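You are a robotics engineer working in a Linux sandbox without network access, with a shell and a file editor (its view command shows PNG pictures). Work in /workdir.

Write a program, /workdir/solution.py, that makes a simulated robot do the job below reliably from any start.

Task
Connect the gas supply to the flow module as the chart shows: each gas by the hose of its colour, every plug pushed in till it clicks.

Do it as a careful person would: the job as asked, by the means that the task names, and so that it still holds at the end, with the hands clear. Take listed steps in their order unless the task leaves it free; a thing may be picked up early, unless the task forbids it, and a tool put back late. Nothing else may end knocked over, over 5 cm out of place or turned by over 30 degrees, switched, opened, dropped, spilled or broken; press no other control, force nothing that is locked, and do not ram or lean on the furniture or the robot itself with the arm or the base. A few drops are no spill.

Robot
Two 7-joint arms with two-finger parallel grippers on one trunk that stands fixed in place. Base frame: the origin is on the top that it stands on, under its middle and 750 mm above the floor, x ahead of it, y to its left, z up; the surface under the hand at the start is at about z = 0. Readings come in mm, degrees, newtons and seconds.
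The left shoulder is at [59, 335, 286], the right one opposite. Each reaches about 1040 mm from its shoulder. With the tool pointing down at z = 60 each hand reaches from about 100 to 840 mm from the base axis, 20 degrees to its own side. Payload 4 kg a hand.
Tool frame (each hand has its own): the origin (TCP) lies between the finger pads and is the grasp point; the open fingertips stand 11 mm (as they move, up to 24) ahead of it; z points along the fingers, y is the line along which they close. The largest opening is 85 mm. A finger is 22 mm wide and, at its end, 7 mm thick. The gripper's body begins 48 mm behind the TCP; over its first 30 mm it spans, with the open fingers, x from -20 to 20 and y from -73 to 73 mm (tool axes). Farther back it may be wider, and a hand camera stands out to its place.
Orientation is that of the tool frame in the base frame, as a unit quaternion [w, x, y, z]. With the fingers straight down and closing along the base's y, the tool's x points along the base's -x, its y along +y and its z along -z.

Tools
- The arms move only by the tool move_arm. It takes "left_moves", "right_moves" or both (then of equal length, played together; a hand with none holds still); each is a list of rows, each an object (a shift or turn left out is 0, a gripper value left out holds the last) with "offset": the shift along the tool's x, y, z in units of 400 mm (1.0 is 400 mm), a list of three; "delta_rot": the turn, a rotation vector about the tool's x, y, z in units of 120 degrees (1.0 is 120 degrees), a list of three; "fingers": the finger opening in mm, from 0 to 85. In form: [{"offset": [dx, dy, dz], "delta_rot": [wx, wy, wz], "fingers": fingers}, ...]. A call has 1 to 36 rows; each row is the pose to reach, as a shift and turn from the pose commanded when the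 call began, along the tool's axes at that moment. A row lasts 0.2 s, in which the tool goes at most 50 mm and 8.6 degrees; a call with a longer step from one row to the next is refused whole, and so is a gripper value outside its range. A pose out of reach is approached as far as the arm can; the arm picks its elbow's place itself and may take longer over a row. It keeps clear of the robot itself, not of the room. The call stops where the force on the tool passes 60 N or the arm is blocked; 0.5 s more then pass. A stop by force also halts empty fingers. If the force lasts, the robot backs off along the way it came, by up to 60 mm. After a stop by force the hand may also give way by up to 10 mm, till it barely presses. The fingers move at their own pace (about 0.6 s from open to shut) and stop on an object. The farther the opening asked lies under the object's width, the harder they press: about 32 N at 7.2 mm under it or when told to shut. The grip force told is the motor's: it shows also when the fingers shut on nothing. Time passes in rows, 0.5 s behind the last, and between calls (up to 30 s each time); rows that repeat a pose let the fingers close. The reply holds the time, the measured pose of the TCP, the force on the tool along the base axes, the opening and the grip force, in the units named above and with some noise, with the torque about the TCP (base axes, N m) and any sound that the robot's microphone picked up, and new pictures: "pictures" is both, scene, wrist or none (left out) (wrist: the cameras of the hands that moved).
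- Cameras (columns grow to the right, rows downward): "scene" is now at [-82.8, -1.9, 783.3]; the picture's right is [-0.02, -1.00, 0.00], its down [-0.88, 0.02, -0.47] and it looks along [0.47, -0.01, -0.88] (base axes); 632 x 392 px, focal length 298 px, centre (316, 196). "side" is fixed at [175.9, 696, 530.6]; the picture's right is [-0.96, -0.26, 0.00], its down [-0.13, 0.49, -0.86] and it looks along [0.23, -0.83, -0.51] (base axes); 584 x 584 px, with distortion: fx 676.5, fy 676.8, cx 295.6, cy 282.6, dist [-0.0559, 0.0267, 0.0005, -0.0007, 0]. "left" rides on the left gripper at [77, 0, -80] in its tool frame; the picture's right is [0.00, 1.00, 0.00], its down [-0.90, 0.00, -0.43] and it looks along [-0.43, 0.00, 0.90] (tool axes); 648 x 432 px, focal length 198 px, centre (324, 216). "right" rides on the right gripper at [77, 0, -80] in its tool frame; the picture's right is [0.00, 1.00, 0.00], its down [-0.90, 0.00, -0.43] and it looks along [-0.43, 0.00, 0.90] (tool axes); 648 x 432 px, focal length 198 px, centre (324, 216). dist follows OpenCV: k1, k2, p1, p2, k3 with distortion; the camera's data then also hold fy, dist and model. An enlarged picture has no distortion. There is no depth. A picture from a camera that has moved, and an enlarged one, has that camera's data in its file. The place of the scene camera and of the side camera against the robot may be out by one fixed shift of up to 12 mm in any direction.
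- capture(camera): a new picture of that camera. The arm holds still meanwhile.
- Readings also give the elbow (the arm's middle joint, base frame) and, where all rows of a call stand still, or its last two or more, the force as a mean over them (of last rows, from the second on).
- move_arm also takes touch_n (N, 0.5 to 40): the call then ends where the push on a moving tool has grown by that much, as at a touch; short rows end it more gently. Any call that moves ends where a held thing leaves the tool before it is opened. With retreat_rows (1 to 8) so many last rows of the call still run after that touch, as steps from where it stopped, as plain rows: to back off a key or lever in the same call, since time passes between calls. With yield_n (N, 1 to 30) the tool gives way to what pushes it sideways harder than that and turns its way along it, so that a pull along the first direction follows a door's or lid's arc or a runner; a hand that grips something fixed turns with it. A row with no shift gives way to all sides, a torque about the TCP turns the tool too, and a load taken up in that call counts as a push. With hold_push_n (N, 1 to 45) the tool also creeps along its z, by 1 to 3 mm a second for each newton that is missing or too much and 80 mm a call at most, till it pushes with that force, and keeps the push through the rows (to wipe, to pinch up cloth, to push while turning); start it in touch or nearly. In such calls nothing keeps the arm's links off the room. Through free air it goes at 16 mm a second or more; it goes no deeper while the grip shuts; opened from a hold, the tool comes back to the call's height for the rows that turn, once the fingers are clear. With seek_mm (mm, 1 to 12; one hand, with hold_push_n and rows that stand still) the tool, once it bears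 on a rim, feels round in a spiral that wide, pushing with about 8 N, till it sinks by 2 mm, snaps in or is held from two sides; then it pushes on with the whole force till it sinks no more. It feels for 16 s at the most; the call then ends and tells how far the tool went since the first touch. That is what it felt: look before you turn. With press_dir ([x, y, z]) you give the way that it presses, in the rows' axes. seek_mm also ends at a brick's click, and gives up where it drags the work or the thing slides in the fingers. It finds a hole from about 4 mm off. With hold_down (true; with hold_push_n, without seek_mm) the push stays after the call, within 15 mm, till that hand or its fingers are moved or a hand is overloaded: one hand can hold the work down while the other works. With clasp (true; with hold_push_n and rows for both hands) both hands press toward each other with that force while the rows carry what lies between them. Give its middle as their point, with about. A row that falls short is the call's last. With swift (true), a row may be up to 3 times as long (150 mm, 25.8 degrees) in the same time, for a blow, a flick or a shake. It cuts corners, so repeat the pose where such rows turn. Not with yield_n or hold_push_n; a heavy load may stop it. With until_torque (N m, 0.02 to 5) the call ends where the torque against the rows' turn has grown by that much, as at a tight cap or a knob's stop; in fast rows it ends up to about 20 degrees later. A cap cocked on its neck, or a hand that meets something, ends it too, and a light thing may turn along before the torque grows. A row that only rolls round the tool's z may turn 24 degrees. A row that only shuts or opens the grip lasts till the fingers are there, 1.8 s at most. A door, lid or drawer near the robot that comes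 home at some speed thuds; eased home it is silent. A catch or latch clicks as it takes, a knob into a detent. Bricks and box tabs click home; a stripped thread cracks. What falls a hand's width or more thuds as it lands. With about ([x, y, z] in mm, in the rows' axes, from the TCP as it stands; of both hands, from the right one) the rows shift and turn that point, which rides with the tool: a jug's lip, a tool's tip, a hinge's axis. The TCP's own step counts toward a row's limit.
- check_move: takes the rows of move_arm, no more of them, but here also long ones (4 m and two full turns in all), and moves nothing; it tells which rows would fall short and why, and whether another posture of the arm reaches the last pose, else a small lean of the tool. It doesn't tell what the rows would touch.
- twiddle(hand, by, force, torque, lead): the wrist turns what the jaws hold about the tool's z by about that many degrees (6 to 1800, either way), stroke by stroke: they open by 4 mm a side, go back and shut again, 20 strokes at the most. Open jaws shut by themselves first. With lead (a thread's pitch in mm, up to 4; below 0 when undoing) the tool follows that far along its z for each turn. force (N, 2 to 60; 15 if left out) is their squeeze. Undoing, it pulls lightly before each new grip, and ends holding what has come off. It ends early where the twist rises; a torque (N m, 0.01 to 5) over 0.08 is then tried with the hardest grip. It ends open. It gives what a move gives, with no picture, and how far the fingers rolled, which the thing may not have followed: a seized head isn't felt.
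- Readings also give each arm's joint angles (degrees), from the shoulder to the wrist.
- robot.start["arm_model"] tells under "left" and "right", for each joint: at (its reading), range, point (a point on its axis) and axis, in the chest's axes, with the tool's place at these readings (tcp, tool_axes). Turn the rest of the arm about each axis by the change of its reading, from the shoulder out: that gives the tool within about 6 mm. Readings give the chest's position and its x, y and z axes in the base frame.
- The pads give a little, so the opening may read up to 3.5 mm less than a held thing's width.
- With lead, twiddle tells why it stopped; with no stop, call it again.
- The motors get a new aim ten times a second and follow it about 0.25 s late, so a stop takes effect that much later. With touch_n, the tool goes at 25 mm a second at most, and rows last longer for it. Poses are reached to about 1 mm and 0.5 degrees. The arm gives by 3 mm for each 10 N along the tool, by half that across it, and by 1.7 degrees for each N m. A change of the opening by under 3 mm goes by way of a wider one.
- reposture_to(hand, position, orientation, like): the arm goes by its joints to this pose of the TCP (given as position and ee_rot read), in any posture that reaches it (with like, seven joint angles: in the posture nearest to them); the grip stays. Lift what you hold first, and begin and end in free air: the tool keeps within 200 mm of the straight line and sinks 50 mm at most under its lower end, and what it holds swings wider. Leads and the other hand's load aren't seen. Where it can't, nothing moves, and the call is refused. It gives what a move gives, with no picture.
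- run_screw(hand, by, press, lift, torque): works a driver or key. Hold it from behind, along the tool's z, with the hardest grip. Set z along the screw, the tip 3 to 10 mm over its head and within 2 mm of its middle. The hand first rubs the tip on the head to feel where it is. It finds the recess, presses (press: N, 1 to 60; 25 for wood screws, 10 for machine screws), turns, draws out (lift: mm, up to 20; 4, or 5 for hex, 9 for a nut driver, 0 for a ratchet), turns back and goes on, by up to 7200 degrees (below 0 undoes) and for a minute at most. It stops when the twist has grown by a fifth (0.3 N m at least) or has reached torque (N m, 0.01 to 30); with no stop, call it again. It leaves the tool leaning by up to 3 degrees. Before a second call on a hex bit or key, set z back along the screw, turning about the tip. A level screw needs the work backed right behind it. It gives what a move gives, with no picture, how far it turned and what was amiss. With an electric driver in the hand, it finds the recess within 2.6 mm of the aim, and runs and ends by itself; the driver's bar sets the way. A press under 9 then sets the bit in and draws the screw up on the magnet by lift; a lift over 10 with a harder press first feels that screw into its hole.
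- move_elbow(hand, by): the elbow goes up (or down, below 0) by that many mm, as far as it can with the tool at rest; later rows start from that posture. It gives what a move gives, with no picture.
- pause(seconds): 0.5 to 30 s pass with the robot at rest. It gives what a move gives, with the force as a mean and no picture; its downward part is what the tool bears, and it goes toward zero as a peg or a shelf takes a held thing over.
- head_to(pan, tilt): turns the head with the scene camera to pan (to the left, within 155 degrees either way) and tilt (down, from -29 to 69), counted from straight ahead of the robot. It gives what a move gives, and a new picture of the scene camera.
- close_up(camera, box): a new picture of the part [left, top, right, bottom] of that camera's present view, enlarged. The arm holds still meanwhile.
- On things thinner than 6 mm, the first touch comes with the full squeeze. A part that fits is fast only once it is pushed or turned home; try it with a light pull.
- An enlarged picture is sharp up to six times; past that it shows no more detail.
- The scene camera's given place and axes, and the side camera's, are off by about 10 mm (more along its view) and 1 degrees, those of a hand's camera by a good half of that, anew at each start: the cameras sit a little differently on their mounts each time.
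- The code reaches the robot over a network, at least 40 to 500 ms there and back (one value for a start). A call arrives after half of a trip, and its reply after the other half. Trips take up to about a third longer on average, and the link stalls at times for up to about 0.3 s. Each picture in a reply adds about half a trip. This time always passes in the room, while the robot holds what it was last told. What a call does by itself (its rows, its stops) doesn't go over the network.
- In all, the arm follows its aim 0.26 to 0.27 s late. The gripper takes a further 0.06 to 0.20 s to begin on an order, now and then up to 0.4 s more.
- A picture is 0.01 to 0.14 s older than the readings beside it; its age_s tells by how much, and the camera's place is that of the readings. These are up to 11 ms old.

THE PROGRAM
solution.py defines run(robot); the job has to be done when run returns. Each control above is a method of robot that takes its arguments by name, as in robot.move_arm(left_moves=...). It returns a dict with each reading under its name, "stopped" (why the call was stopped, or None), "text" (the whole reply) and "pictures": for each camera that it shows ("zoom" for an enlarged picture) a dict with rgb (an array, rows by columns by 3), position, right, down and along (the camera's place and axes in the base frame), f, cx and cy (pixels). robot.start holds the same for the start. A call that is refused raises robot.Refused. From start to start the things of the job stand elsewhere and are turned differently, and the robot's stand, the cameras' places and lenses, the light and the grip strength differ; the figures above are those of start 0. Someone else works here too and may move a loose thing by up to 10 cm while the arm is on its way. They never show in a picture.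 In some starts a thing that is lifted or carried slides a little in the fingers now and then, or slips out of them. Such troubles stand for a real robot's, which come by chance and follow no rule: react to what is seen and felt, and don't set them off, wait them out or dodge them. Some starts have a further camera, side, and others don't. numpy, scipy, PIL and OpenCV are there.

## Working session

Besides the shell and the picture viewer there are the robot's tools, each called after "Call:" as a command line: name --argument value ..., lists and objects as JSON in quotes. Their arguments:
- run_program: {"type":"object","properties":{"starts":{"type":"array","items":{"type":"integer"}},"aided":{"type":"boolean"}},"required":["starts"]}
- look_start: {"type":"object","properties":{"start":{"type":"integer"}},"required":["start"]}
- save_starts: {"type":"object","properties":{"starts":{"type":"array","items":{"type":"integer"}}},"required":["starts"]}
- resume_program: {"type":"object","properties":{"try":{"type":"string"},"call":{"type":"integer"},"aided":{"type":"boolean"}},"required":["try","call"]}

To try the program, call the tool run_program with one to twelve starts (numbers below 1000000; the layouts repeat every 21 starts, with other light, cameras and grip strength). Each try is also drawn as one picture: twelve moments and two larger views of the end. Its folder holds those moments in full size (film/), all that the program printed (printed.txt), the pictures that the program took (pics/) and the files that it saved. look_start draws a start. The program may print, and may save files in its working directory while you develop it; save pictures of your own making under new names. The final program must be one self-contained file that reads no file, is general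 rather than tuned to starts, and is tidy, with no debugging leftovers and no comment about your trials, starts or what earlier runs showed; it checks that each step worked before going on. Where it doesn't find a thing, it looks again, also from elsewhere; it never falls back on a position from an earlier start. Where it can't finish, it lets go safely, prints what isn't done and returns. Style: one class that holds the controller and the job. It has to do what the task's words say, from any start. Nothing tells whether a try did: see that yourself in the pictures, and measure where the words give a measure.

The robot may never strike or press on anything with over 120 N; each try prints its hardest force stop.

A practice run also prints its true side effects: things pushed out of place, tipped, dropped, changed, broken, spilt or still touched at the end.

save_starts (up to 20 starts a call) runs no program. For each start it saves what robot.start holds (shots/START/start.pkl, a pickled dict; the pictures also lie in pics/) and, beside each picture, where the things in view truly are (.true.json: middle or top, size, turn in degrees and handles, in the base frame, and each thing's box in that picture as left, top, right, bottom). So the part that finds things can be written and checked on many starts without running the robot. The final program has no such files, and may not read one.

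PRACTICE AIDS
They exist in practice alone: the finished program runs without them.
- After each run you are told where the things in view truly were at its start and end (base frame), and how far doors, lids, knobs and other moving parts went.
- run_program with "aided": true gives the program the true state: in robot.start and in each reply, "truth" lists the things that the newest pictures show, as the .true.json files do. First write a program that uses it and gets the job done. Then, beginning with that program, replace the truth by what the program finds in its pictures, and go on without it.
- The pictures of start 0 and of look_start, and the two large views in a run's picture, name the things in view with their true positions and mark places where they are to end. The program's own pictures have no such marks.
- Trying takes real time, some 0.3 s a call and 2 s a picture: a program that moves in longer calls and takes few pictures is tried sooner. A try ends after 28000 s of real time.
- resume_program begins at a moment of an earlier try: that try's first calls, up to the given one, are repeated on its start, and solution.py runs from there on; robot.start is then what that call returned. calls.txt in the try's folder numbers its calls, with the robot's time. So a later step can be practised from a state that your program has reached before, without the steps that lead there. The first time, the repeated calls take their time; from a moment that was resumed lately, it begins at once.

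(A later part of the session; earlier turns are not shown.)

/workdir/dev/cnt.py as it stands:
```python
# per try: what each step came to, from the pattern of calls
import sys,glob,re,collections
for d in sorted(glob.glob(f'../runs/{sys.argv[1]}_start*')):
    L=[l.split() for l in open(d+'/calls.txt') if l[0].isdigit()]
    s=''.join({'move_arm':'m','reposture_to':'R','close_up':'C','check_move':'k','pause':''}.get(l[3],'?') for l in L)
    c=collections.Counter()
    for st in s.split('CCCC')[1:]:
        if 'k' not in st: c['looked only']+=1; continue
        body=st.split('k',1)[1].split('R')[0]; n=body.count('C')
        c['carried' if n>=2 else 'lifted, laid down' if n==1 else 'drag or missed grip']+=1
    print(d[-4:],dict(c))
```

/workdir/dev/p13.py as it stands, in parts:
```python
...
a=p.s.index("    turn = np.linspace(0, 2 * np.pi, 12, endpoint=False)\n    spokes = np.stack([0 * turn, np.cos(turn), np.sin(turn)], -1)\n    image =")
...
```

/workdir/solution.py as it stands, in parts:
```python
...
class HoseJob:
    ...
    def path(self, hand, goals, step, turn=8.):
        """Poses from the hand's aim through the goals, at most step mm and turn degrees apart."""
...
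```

Call:
run_program --starts '[62,83,104,125,91,3025,3026,3027,3028,3030,3032,3034]'

```text
start 62: the simulator could not run this start; take another

start 83: the simulator could not run this start; take another

start 104: the simulator could not run this start; take another

start 125: the simulator could not run this start; take another

start 91: the simulator could not run this start; take another

start 3025: the program ran to its end; ended at 1039 s after 406 calls; force stops 0; side effects: none; picture: runs/036_start3025/film.png
truly, at the start (base frame, mm): brown hose middle [296.0, -279.0, 3.0]; brown hose plug middle [253.0, -121.0, 7.0], turned 8.0 degrees; brown hose plug middle [293.0, -115.0, 7.0], turned -174.0 degrees; red hose middle [386.0, 195.0, 3.0]; red hose plug middle [410.0, 36.0, 7.0], turned 11.0 degrees; red hose plug middle [451.0, 42.0, 7.0], turned 15.0 degrees; blue hose middle [443.0, -318.0, 3.0]; blue hose plug middle [385.0, -179.0, 7.0], turned 38.0 degrees; blue hose plug middle [417.0, -154.0, 7.0], turned -143.0 degrees; green hose middle [351.0, 251.0, 5.0]; green hose plug middle [305.0, 90.0, 7.0], turned -15.0 degrees; green hose plug middle [342.0, 94.0, 7.0], turned -13.0 degrees; yellow hose middle [122.0, 92.0, 3.0]; yellow hose plug middle [112.0, -71.0, 7.0], turned -176.0 degrees; yellow hose plug middle [152.0, -68.0, 7.0], turned -176.0 degrees
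truly, at the end (base frame, mm): brown hose middle [337.0, 58.0, 15.0]; brown hose plug middle [463.0, 247.0, 40.0], turned -85.0 degrees; brown hose plug middle [463.0, -129.0, 40.0], turned 89.0 degrees; red hose middle [414.0, 1.0, 23.0]; red hose plug middle [463.0, 201.0, 40.0], turned 92.0 degrees; red hose plug middle [463.0, -220.0, 40.0], turned -95.0 degrees; blue hose middle [385.0, 43.0, 38.0]; blue hose plug middle [463.0, -83.0, 40.0], turned -82.0 degrees; blue hose plug middle [463.0, 155.0, 40.0], turned -89.0 degrees; green hose middle [406.0, -46.0, 28.0]; green hose plug middle [463.0, 109.0, 40.0], turned 89.0 degrees; green hose plug middle [463.0, -267.0, 41.0], turned -53.0 degrees; yellow hose middle [313.0, -53.0, 15.0]; yellow hose plug middle [463.0, -175.0, 40.0], turned -88.0 degrees; yellow hose plug middle [463.0, 63.0, 40.0], turned -93.0 degrees; purple banded collection tube middle [370.0, -565.0, 48.0], turned -90.0 degrees
All five hoses are connected.

start 3026: the program ran to its end; ended at 702 s after 335 calls; force stops 0; side effects: none; picture: runs/036_start3026/film.png
truly, at the start (base frame, mm): brown hose middle [354.0, -318.0, 4.0]; brown hose plug middle [267.0, -178.0, 7.0], turned 19.0 degrees; brown hose plug middle [306.0, -163.0, 7.0], turned 21.0 degrees; red hose middle [404.0, 148.0, 3.0]; red hose plug middle [376.0, -9.0, 7.0], turned 168.0 degrees; red hose plug middle [417.0, -18.0, 7.0], turned -12.0 degrees; blue hose middle [331.0, -328.0, 4.0]; blue hose plug middle [358.0, -168.0, 7.0], turned -24.0 degrees; blue hose plug middle [398.0, -179.0, 7.0], turned -8.0 degrees; green hose middle [321.0, 144.0, 4.0]; green hose plug middle [301.0, -19.0, 7.0], turned -4.0 degrees; green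 hose plug middle [341.0, -18.0, 7.0], turned 2.0 degrees; yellow hose middle [245.0, 71.0, 3.0]; yellow hose plug middle [156.0, -67.0, 7.0], turned 153.0 degrees; yellow hose plug middle [192.0, -83.0, 7.0], turned 154.0 degrees
truly, at the end (base frame, mm): brown hose middle [337.0, 8.0, 18.0]; brown hose plug middle [463.0, 197.0, 40.0], turned -92.0 degrees; brown hose plug middle [463.0, -179.0, 40.0], turned -93.0 degrees; red hose middle [352.0, -68.0, 19.0]; red hose plug middle [463.0, -271.0, 40.0], turned -92.0 degrees; red hose plug middle [463.0, 151.0, 40.0], turned -91.0 degrees; blue hose middle [318.0, -22.0, 13.0]; blue hose plug middle [463.0, 105.0, 40.0], turned 90.0 degrees; blue hose plug middle [463.0, -133.0, 40.0], turned -90.0 degrees; green hose middle [343.0, -106.0, 17.0]; green hose plug middle [463.0, -317.0, 40.0], turned 93.0 degrees; green hose plug middle [463.0, 59.0, 40.0], turned -89.0 degrees; yellow hose middle [313.0, -102.0, 18.0]; yellow hose plug middle [463.0, -225.0, 40.0], turned 26.0 degrees; yellow hose plug middle [463.0, 13.0, 40.0], turned -79.0 degrees; purple banded collection tube middle [370.0, -615.0, 48.0], turned -90.0 degrees
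All five hoses are connected.

start 3027: the program ran to its end; ended at 723 s after 318 calls; force stops 0; side effects: none; picture: runs/036_start3027/film.png
truly, at the start (base frame, mm): brown hose middle [286.0, -388.0, 3.0]; brown hose plug middle [264.0, -225.0, 7.0], turned 0.0 degrees; brown hose plug middle [305.0, -225.0, 7.0], turned 178.0 degrees; red hose middle [327.0, 64.0, 4.0]; red hose plug middle [256.0, -83.0, 7.0], turned -18.0 degrees; red hose plug middle [293.0, -96.0, 7.0], turned -19.0 degrees; blue hose middle [417.0, -381.0, 3.0]; blue hose plug middle [374.0, -235.0, 7.0], turned 28.0 degrees; blue hose plug middle [410.0, -215.0, 7.0], turned -152.0 degrees; green hose middle [382.0, 95.0, 4.0]; green hose plug middle [421.0, -64.0, 7.0], turned 21.0 degrees; green hose plug middle [458.0, -50.0, 7.0], turned 21.0 degrees; yellow hose middle [216.0, 178.0, 3.0]; yellow hose plug middle [191.0, 16.0, 7.0], turned 178.0 degrees; yellow hose plug middle [231.0, 15.0, 7.0], turned 178.0 degrees
truly, at the end (base frame, mm): brown hose middle [337.0, 8.0, 18.0]; brown hose plug middle [463.0, 197.0, 40.0], turned -94.0 degrees; brown hose plug middle [463.0, -179.0, 40.0], turned 83.0 degrees; red hose middle [395.0, -56.0, 23.0]; red hose plug middle [463.0, -271.0, 40.0], turned 91.0 degrees; red hose plug middle [463.0, 151.0, 40.0], turned 90.0 degrees; blue hose middle [370.0, -57.0, 17.0]; blue hose plug middle [463.0, -133.0, 40.0], turned -88.0 degrees; blue hose plug middle [463.0, 105.0, 40.0], turned -89.0 degrees; green hose middle [407.0, -108.0, 20.0]; green hose plug middle [463.0, 59.0, 40.0], turned -89.0 degrees; green hose plug middle [463.0, -316.0, 40.0], turned 91.0 degrees; yellow hose middle [313.0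, -102.0, 16.0]; yellow hose plug middle [463.0, -225.0, 40.0], turned -88.0 degrees; yellow hose plug middle [463.0, 13.0, 40.0], turned -90.0 degrees; purple banded collection tube middle [370.0, -615.0, 48.0], turned -90.0 degrees
All five hoses are connected.

start 3028: the program ran to its end; ended at 710 s after 355 calls; force stops 0; side effects: none; picture: runs/036_start3028/film.png
truly, at the start (base frame, mm): brown hose middle [233.0, -236.0, 5.0]; brown hose plug middle [170.0, -86.0, 7.0], turned -168.0 degrees; brown hose plug middle [209.0, -73.0, 7.0], turned -165.0 degrees; red hose middle [364.0, 171.0, 3.0]; red hose plug middle [348.0, 14.0, 7.0], turned 170.0 degrees; red hose plug middle [388.0, 7.0, 7.0], turned -10.0 degrees; blue hose middle [244.0, -237.0, 13.0]; blue hose plug middle [297.0, -85.0, 7.0], turned -20.0 degrees; blue hose plug middle [335.0, -101.0, 7.0], turned -33.0 degrees; green hose middle [277.0, 204.0, 7.0]; green hose plug middle [267.0, 42.0, 7.0], turned -7.0 degrees; green hose plug middle [311.0, 46.0, 7.0], turned -169.0 degrees; yellow hose middle [204.0, 180.0, 6.0]; yellow hose plug middle [110.0, 41.0, 7.0], turned 148.0 degrees; yellow hose plug middle [151.0, 35.0, 7.0], turned 168.0 degrees
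truly, at the end (base frame, mm): brown hose middle [289.0, 62.0, 17.0]; brown hose plug middle [413.0, 247.0, 40.0], turned -89.0 degrees; brown hose plug middle [413.0, -129.0, 40.0], turned -88.0 degrees; red hose middle [306.0, 7.0, 15.0]; red hose plug middle [413.0, -221.0, 40.0], turned -93.0 degrees; red hose plug middle [413.0, 201.0, 40.0], turned -92.0 degrees; blue hose middle [360.0, -22.0, 19.0]; blue hose plug middle [413.0, -83.0, 40.0], turned 94.0 degrees; blue hose plug middle [413.0, 155.0, 40.0], turned -88.0 degrees; green hose middle [324.0, -76.0, 19.0]; green hose plug middle [413.0, -267.0, 40.0], turned 88.0 degrees; green hose plug middle [413.0, 109.0, 40.0], turned 87.0 degrees; yellow hose middle [321.0, -35.0, 18.0]; yellow hose plug middle [413.0, -175.0, 40.0], turned 89.0 degrees; yellow hose plug middle [413.0, 63.0, 40.0], turned -88.0 degrees; red banded collection tube middle [358.0, -565.0, 48.0], turned -90.0 degrees
All five hoses are connected.

start 3030: the program ran to its end; ended at 1122 s after 517 calls; force stops 0; side effects: none; picture: runs/036_start3030/film.png
truly, at the start (base frame, mm): brown hose middle [163.0, -365.0, 3.0]; brown hose plug middle [193.0, -204.0, 7.0], turned -18.0 degrees; brown hose plug middle [232.0, -217.0, 7.0], turned 160.0 degrees; red hose middle [290.0, 116.0, 3.0]; red hose plug middle [221.0, -40.0, 7.0], turned -16.0 degrees; red hose plug middle [263.0, -39.0, 7.0], turned -21.0 degrees; blue hose middle [355.0, -228.0, 3.0]; blue hose plug middle [340.0, -73.0, 7.0], turned 15.0 degrees; blue hose plug middle [379.0, -63.0, 7.0], turned -166.0 degrees; green hose middle [380.0, 179.0, 3.0]; green hose plug middle [324.0, 27.0, 7.0], turned -25.0 degrees; green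 hose plug middle [362.0, 17.0, 7.0], turned -9.0 degrees; yellow hose middle [304.0, 191.0, 5.0]; yellow hose plug middle [199.0, 62.0, 7.0], turned 150.0 degrees; yellow hose plug middle [236.0, 44.0, 7.0], turned 149.0 degrees
truly, at the end (base frame, mm): brown hose middle [291.0, 53.0, 17.0]; brown hose plug middle [413.0, 247.0, 40.0], turned -75.0 degrees; brown hose plug middle [413.0, -129.0, 40.0], turned 89.0 degrees; red hose middle [364.0, 25.0, 34.0]; red hose plug middle [413.0, -221.0, 40.0], turned 93.0 degrees; red hose plug middle [413.0, 201.0, 41.0], turned 93.0 degrees; blue hose middle [278.0, 74.0, 16.0]; blue hose plug middle [413.0, -83.0, 40.0], turned 98.0 degrees; blue hose plug middle [412.0, 155.0, 40.0], turned -91.0 degrees; green hose middle [330.0, -34.0, 26.0]; green hose plug middle [413.0, -267.0, 40.0], turned 92.0 degrees; green hose plug middle [412.0, 109.0, 40.0], turned -97.0 degrees; yellow hose middle [282.0, -11.0, 15.0]; yellow hose plug middle [413.0, -175.0, 40.0], turned 87.0 degrees; yellow hose plug middle [413.0, 63.0, 40.0], turned 91.0 degrees; red banded collection tube middle [358.0, -565.0, 48.0], turned -90.0 degrees
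All five hoses are connected.

start 3032: the program ran to its end; ended at 915 s after 447 calls; force stops 0; side effects: none; picture: runs/036_start3032/film.png
truly, at the start (base frame, mm): brown hose middle [302.0, -293.0, 4.0]; brown hose plug middle [188.0, -175.0, 7.0], turned -134.0 degrees; brown hose plug middle [220.0, -151.0, 7.0], turned -129.0 degrees; red hose middle [375.0, 231.0, 3.0]; red hose plug middle [347.0, 70.0, 7.0], turned 177.0 degrees; red hose plug middle [387.0, 68.0, 7.0], turned -2.0 degrees; blue hose middle [256.0, -176.0, 3.0]; blue hose plug middle [338.0, -35.0, 7.0], turned -37.0 degrees; blue hose plug middle [370.0, -59.0, 7.0], turned -36.0 degrees; green hose middle [271.0, 154.0, 3.0]; green hose plug middle [251.0, -9.0, 7.0], turned 0.0 degrees; green hose plug middle [290.0, -9.0, 7.0], turned 178.0 degrees; yellow hose middle [79.0, 79.0, 3.0]; yellow hose plug middle [137.0, -74.0, 7.0], turned -152.0 degrees; yellow hose plug middle [173.0, -55.0, 7.0], turned -152.0 degrees; green banded collection tube middle [396.0, -565.0, 48.0], turned -90.0 degrees
truly, at the end (base frame, mm): brown hose middle [291.0, 60.0, 18.0]; brown hose plug middle [413.0, 247.0, 40.0], turned -93.0 degrees; brown hose plug middle [413.0, -128.0, 40.0], turned -93.0 degrees; red hose middle [318.0, -11.0, 18.0]; red hose plug middle [413.0, -221.0, 40.0], turned -93.0 degrees; red hose plug middle [413.0, 201.0, 40.0], turned 92.0 degrees; blue hose middle [288.0, 2.0, 14.0]; blue hose plug middle [413.0, 155.0, 40.0], turned -85.0 degrees; blue hose plug middle [413.0, -83.0, 40.0], turned -87.0 degrees; green hose middle [316.0, -59.0, 32.0]; green hose plug middle [413.0, 109.0, 40.0], turned -81.0 degrees; green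 hose plug middle [413.0, -267.0, 40.0], turned -85.0 degrees; yellow hose middle [301.0, -69.0, 18.0]; yellow hose plug middle [412.0, 63.0, 40.0], turned 109.0 degrees; yellow hose plug middle [413.0, -175.0, 40.0], turned 90.0 degrees; red banded collection tube middle [358.0, -565.0, 48.0], turned -90.0 degrees
All five hoses are connected.

start 3034: the program ran to its end; ended at 1539 s after 658 calls; force stops 0; side effects: none; picture: runs/036_start3034/film.png
truly, at the start (base frame, mm): brown hose middle [256.0, -172.0, 3.0]; brown hose plug middle [213.0, -14.0, 7.0], turned 8.0 degrees; brown hose plug middle [254.0, -8.0, 7.0], turned -174.0 degrees; red hose middle [340.0, 227.0, 4.0]; red hose plug middle [399.0, 77.0, 7.0], turned 30.0 degrees; red hose plug middle [440.0, 93.0, 7.0], turned 32.0 degrees; blue hose middle [344.0, -303.0, 3.0]; blue hose plug middle [392.0, -146.0, 7.0], turned -24.0 degrees; blue hose plug middle [429.0, -163.0, 7.0], turned 155.0 degrees; green hose middle [321.0, 156.0, 3.0]; green hose plug middle [356.0, -10.0, 7.0], turned 17.0 degrees; green hose plug middle [389.0, 13.0, 7.0], turned -155.0 degrees; yellow hose middle [245.0, 273.0, 3.0]; yellow hose plug middle [186.0, 121.0, 7.0], turned 165.0 degrees; yellow hose plug middle [225.0, 110.0, 7.0], turned 168.0 degrees
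truly, at the end (base frame, mm): brown hose middle [332.0, 111.0, 17.0]; brown hose plug middle [462.0, 297.0, 40.0], turned -88.0 degrees; brown hose plug middle [463.0, -79.0, 40.0], turned 86.0 degrees; red hose middle [356.0, 27.0, 16.0]; red hose plug middle [463.0, -171.0, 40.0], turned 94.0 degrees; red hose plug middle [463.0, 251.0, 40.0], turned -93.0 degrees; blue hose middle [349.0, 62.0, 21.0]; blue hose plug middle [463.0, 205.0, 40.0], turned 82.0 degrees; blue hose plug middle [463.0, -33.0, 40.0], turned -88.0 degrees; green hose middle [361.0, -5.0, 23.0]; green hose plug middle [463.0, 159.0, 40.0], turned -98.0 degrees; green hose plug middle [463.0, -217.0, 40.0], turned -90.0 degrees; yellow hose middle [340.0, 18.0, 17.0]; yellow hose plug middle [463.0, -125.0, 40.0], turned 96.0 degrees; yellow hose plug middle [463.0, 114.0, 40.0], turned 96.0 degrees; purple banded collection tube middle [370.0, -515.0, 48.0], turned -90.0 degrees
All five hoses are connected.
```

```bash
cd /workdir/dev; python cnt.py 036; cat > sl.py <<'E'
# hold pictures of the steps that lifted a plug and did not end in a plain insertion
import glob,os,cv2,numpy as np
ims=[]
for d in sorted(glob.glob('../runs/03[56]_start*')):
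    if not os.path.exists(d+'/calls.txt'): continue
    L=[l.split() for l in open(d+'/calls.txt') if l[0].isdigit()]; L=[l for l in L if l[3]!='pause']
    s=''.join({'move_arm':'m','reposture_to':'R','close_up':'C','check_move':'k'}.get(l[3],'?') for l in L)
    Z=sorted(glob.glob(d+'/pics/*_zoom.png'),key=lambda z:int(os.path.basename(z).split('_')[0]))
    if len(Z)!=s.count('C'): print(d,'pictures',len(Z),s.count('C')); continue
    for i,c in enumerate(s):
        if c!='k': continue
        e=s.index('R',i) if 'R' in s[i:] else len(s); body=s[i:e]; n=body.count('C')
        rose=float(L[e-1][1])-float(L[e-2][1])>5.5
        if n==1 or n>2 or (n==2 and rose):
            k=s[:i+body.rindex('C')].count('C'); im=cv2.resize(cv2.imread(Z[k]),(300,200),interpolation=cv2.INTER_AREA)
            cv2.putText(im,f'{d[-4:]} t{L[i][1]} n{n}',(4,190),0,.5,(255,0,255),2); ims.append(im)
print(len(ims))
while len(ims)%4: ims.append(ims[0]*0)
cv2.imwrite('/tmp/a.png',np.vstack([np.hstack(ims[i:i+4]) for i in range(0,len(ims),4)]))
E
python sl.py; cmp main_v12.py ../solution.py && echo same; grep -n "open(\|print(\|import " ../solution.py; grep -n "#" ../solution.py
```

```text
3025 {'drag or missed grip': 5, 'carried': 10, 'lifted, laid down': 1}
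3026 {'carried': 10, 'drag or missed grip': 2}
3027 {'drag or missed grip': 2, 'carried': 10}
3028 {'drag or missed grip': 4, 'carried': 10}
3030 {'drag or missed grip': 7, 'carried': 10, 'lifted, laid down': 3, 'looked only': 2}
3032 {'drag or missed grip': 7, 'carried': 10, 'lifted, laid down': 1}
3034 {'carried': 10, 'drag or missed grip': 17, 'looked only': 4}
10
same
7:from contextlib import suppress
8:from itertools import takewhile
9:from types import SimpleNamespace
11:import cv2
12:import numpy as np
13:from scipy import ndimage
14:from scipy.optimize import least_squares, linear_sum_assignment
15:from scipy.spatial.transform import Rotation
1269:        print(f'Not done: {trouble}.' if trouble else 'All five hoses are connected.')
31:# Places to look for the sockets from: x, y, z and tilt.
34:# Places to survey the bench from: distance before the boxes, y, tilt, and how far back the map goes.
38:# Hue and saturation of the five colours, with the bench top taken as neutral.
42:# The two boxes: a row of five ringed sockets on each front face.
46:# A plug, measured along its axis from the middle of its coloured sleeve.
51:# The figures 1 to 5 in the chart's type: nine rows of ink, from 0 to 9.
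664:    # ---- Motion
797:    # ---- Pictures
824:    # ---- The sockets
889:    # ---- The bench
1037:    # ---- Handling a plug
1196:    # ---- Checking
1223:    # ---- The job
```

View /tmp/a.png

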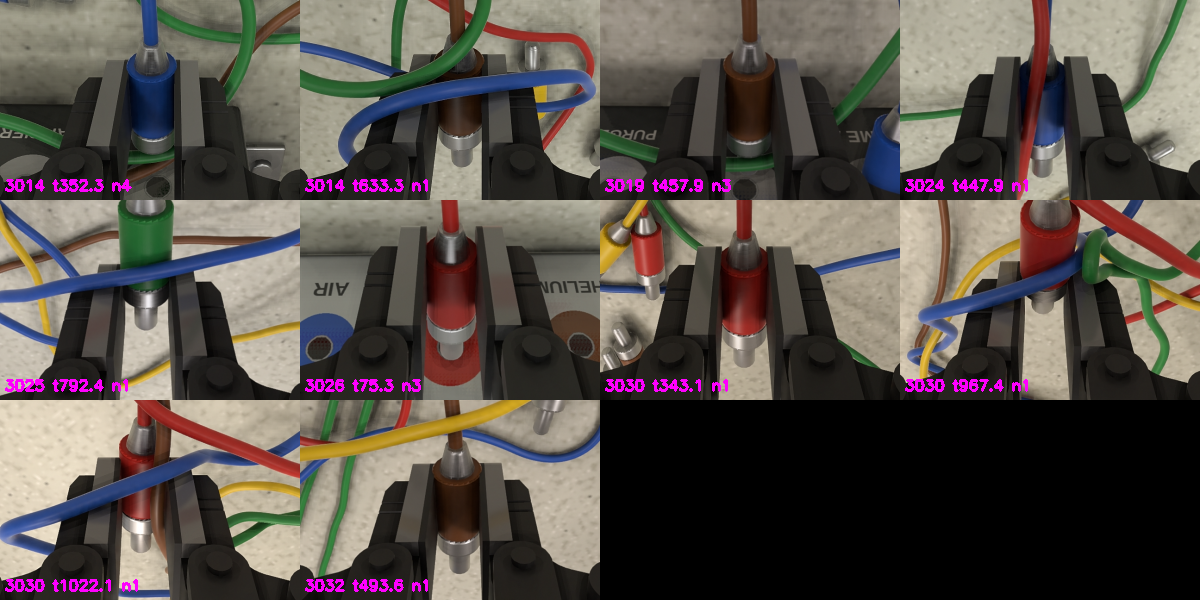

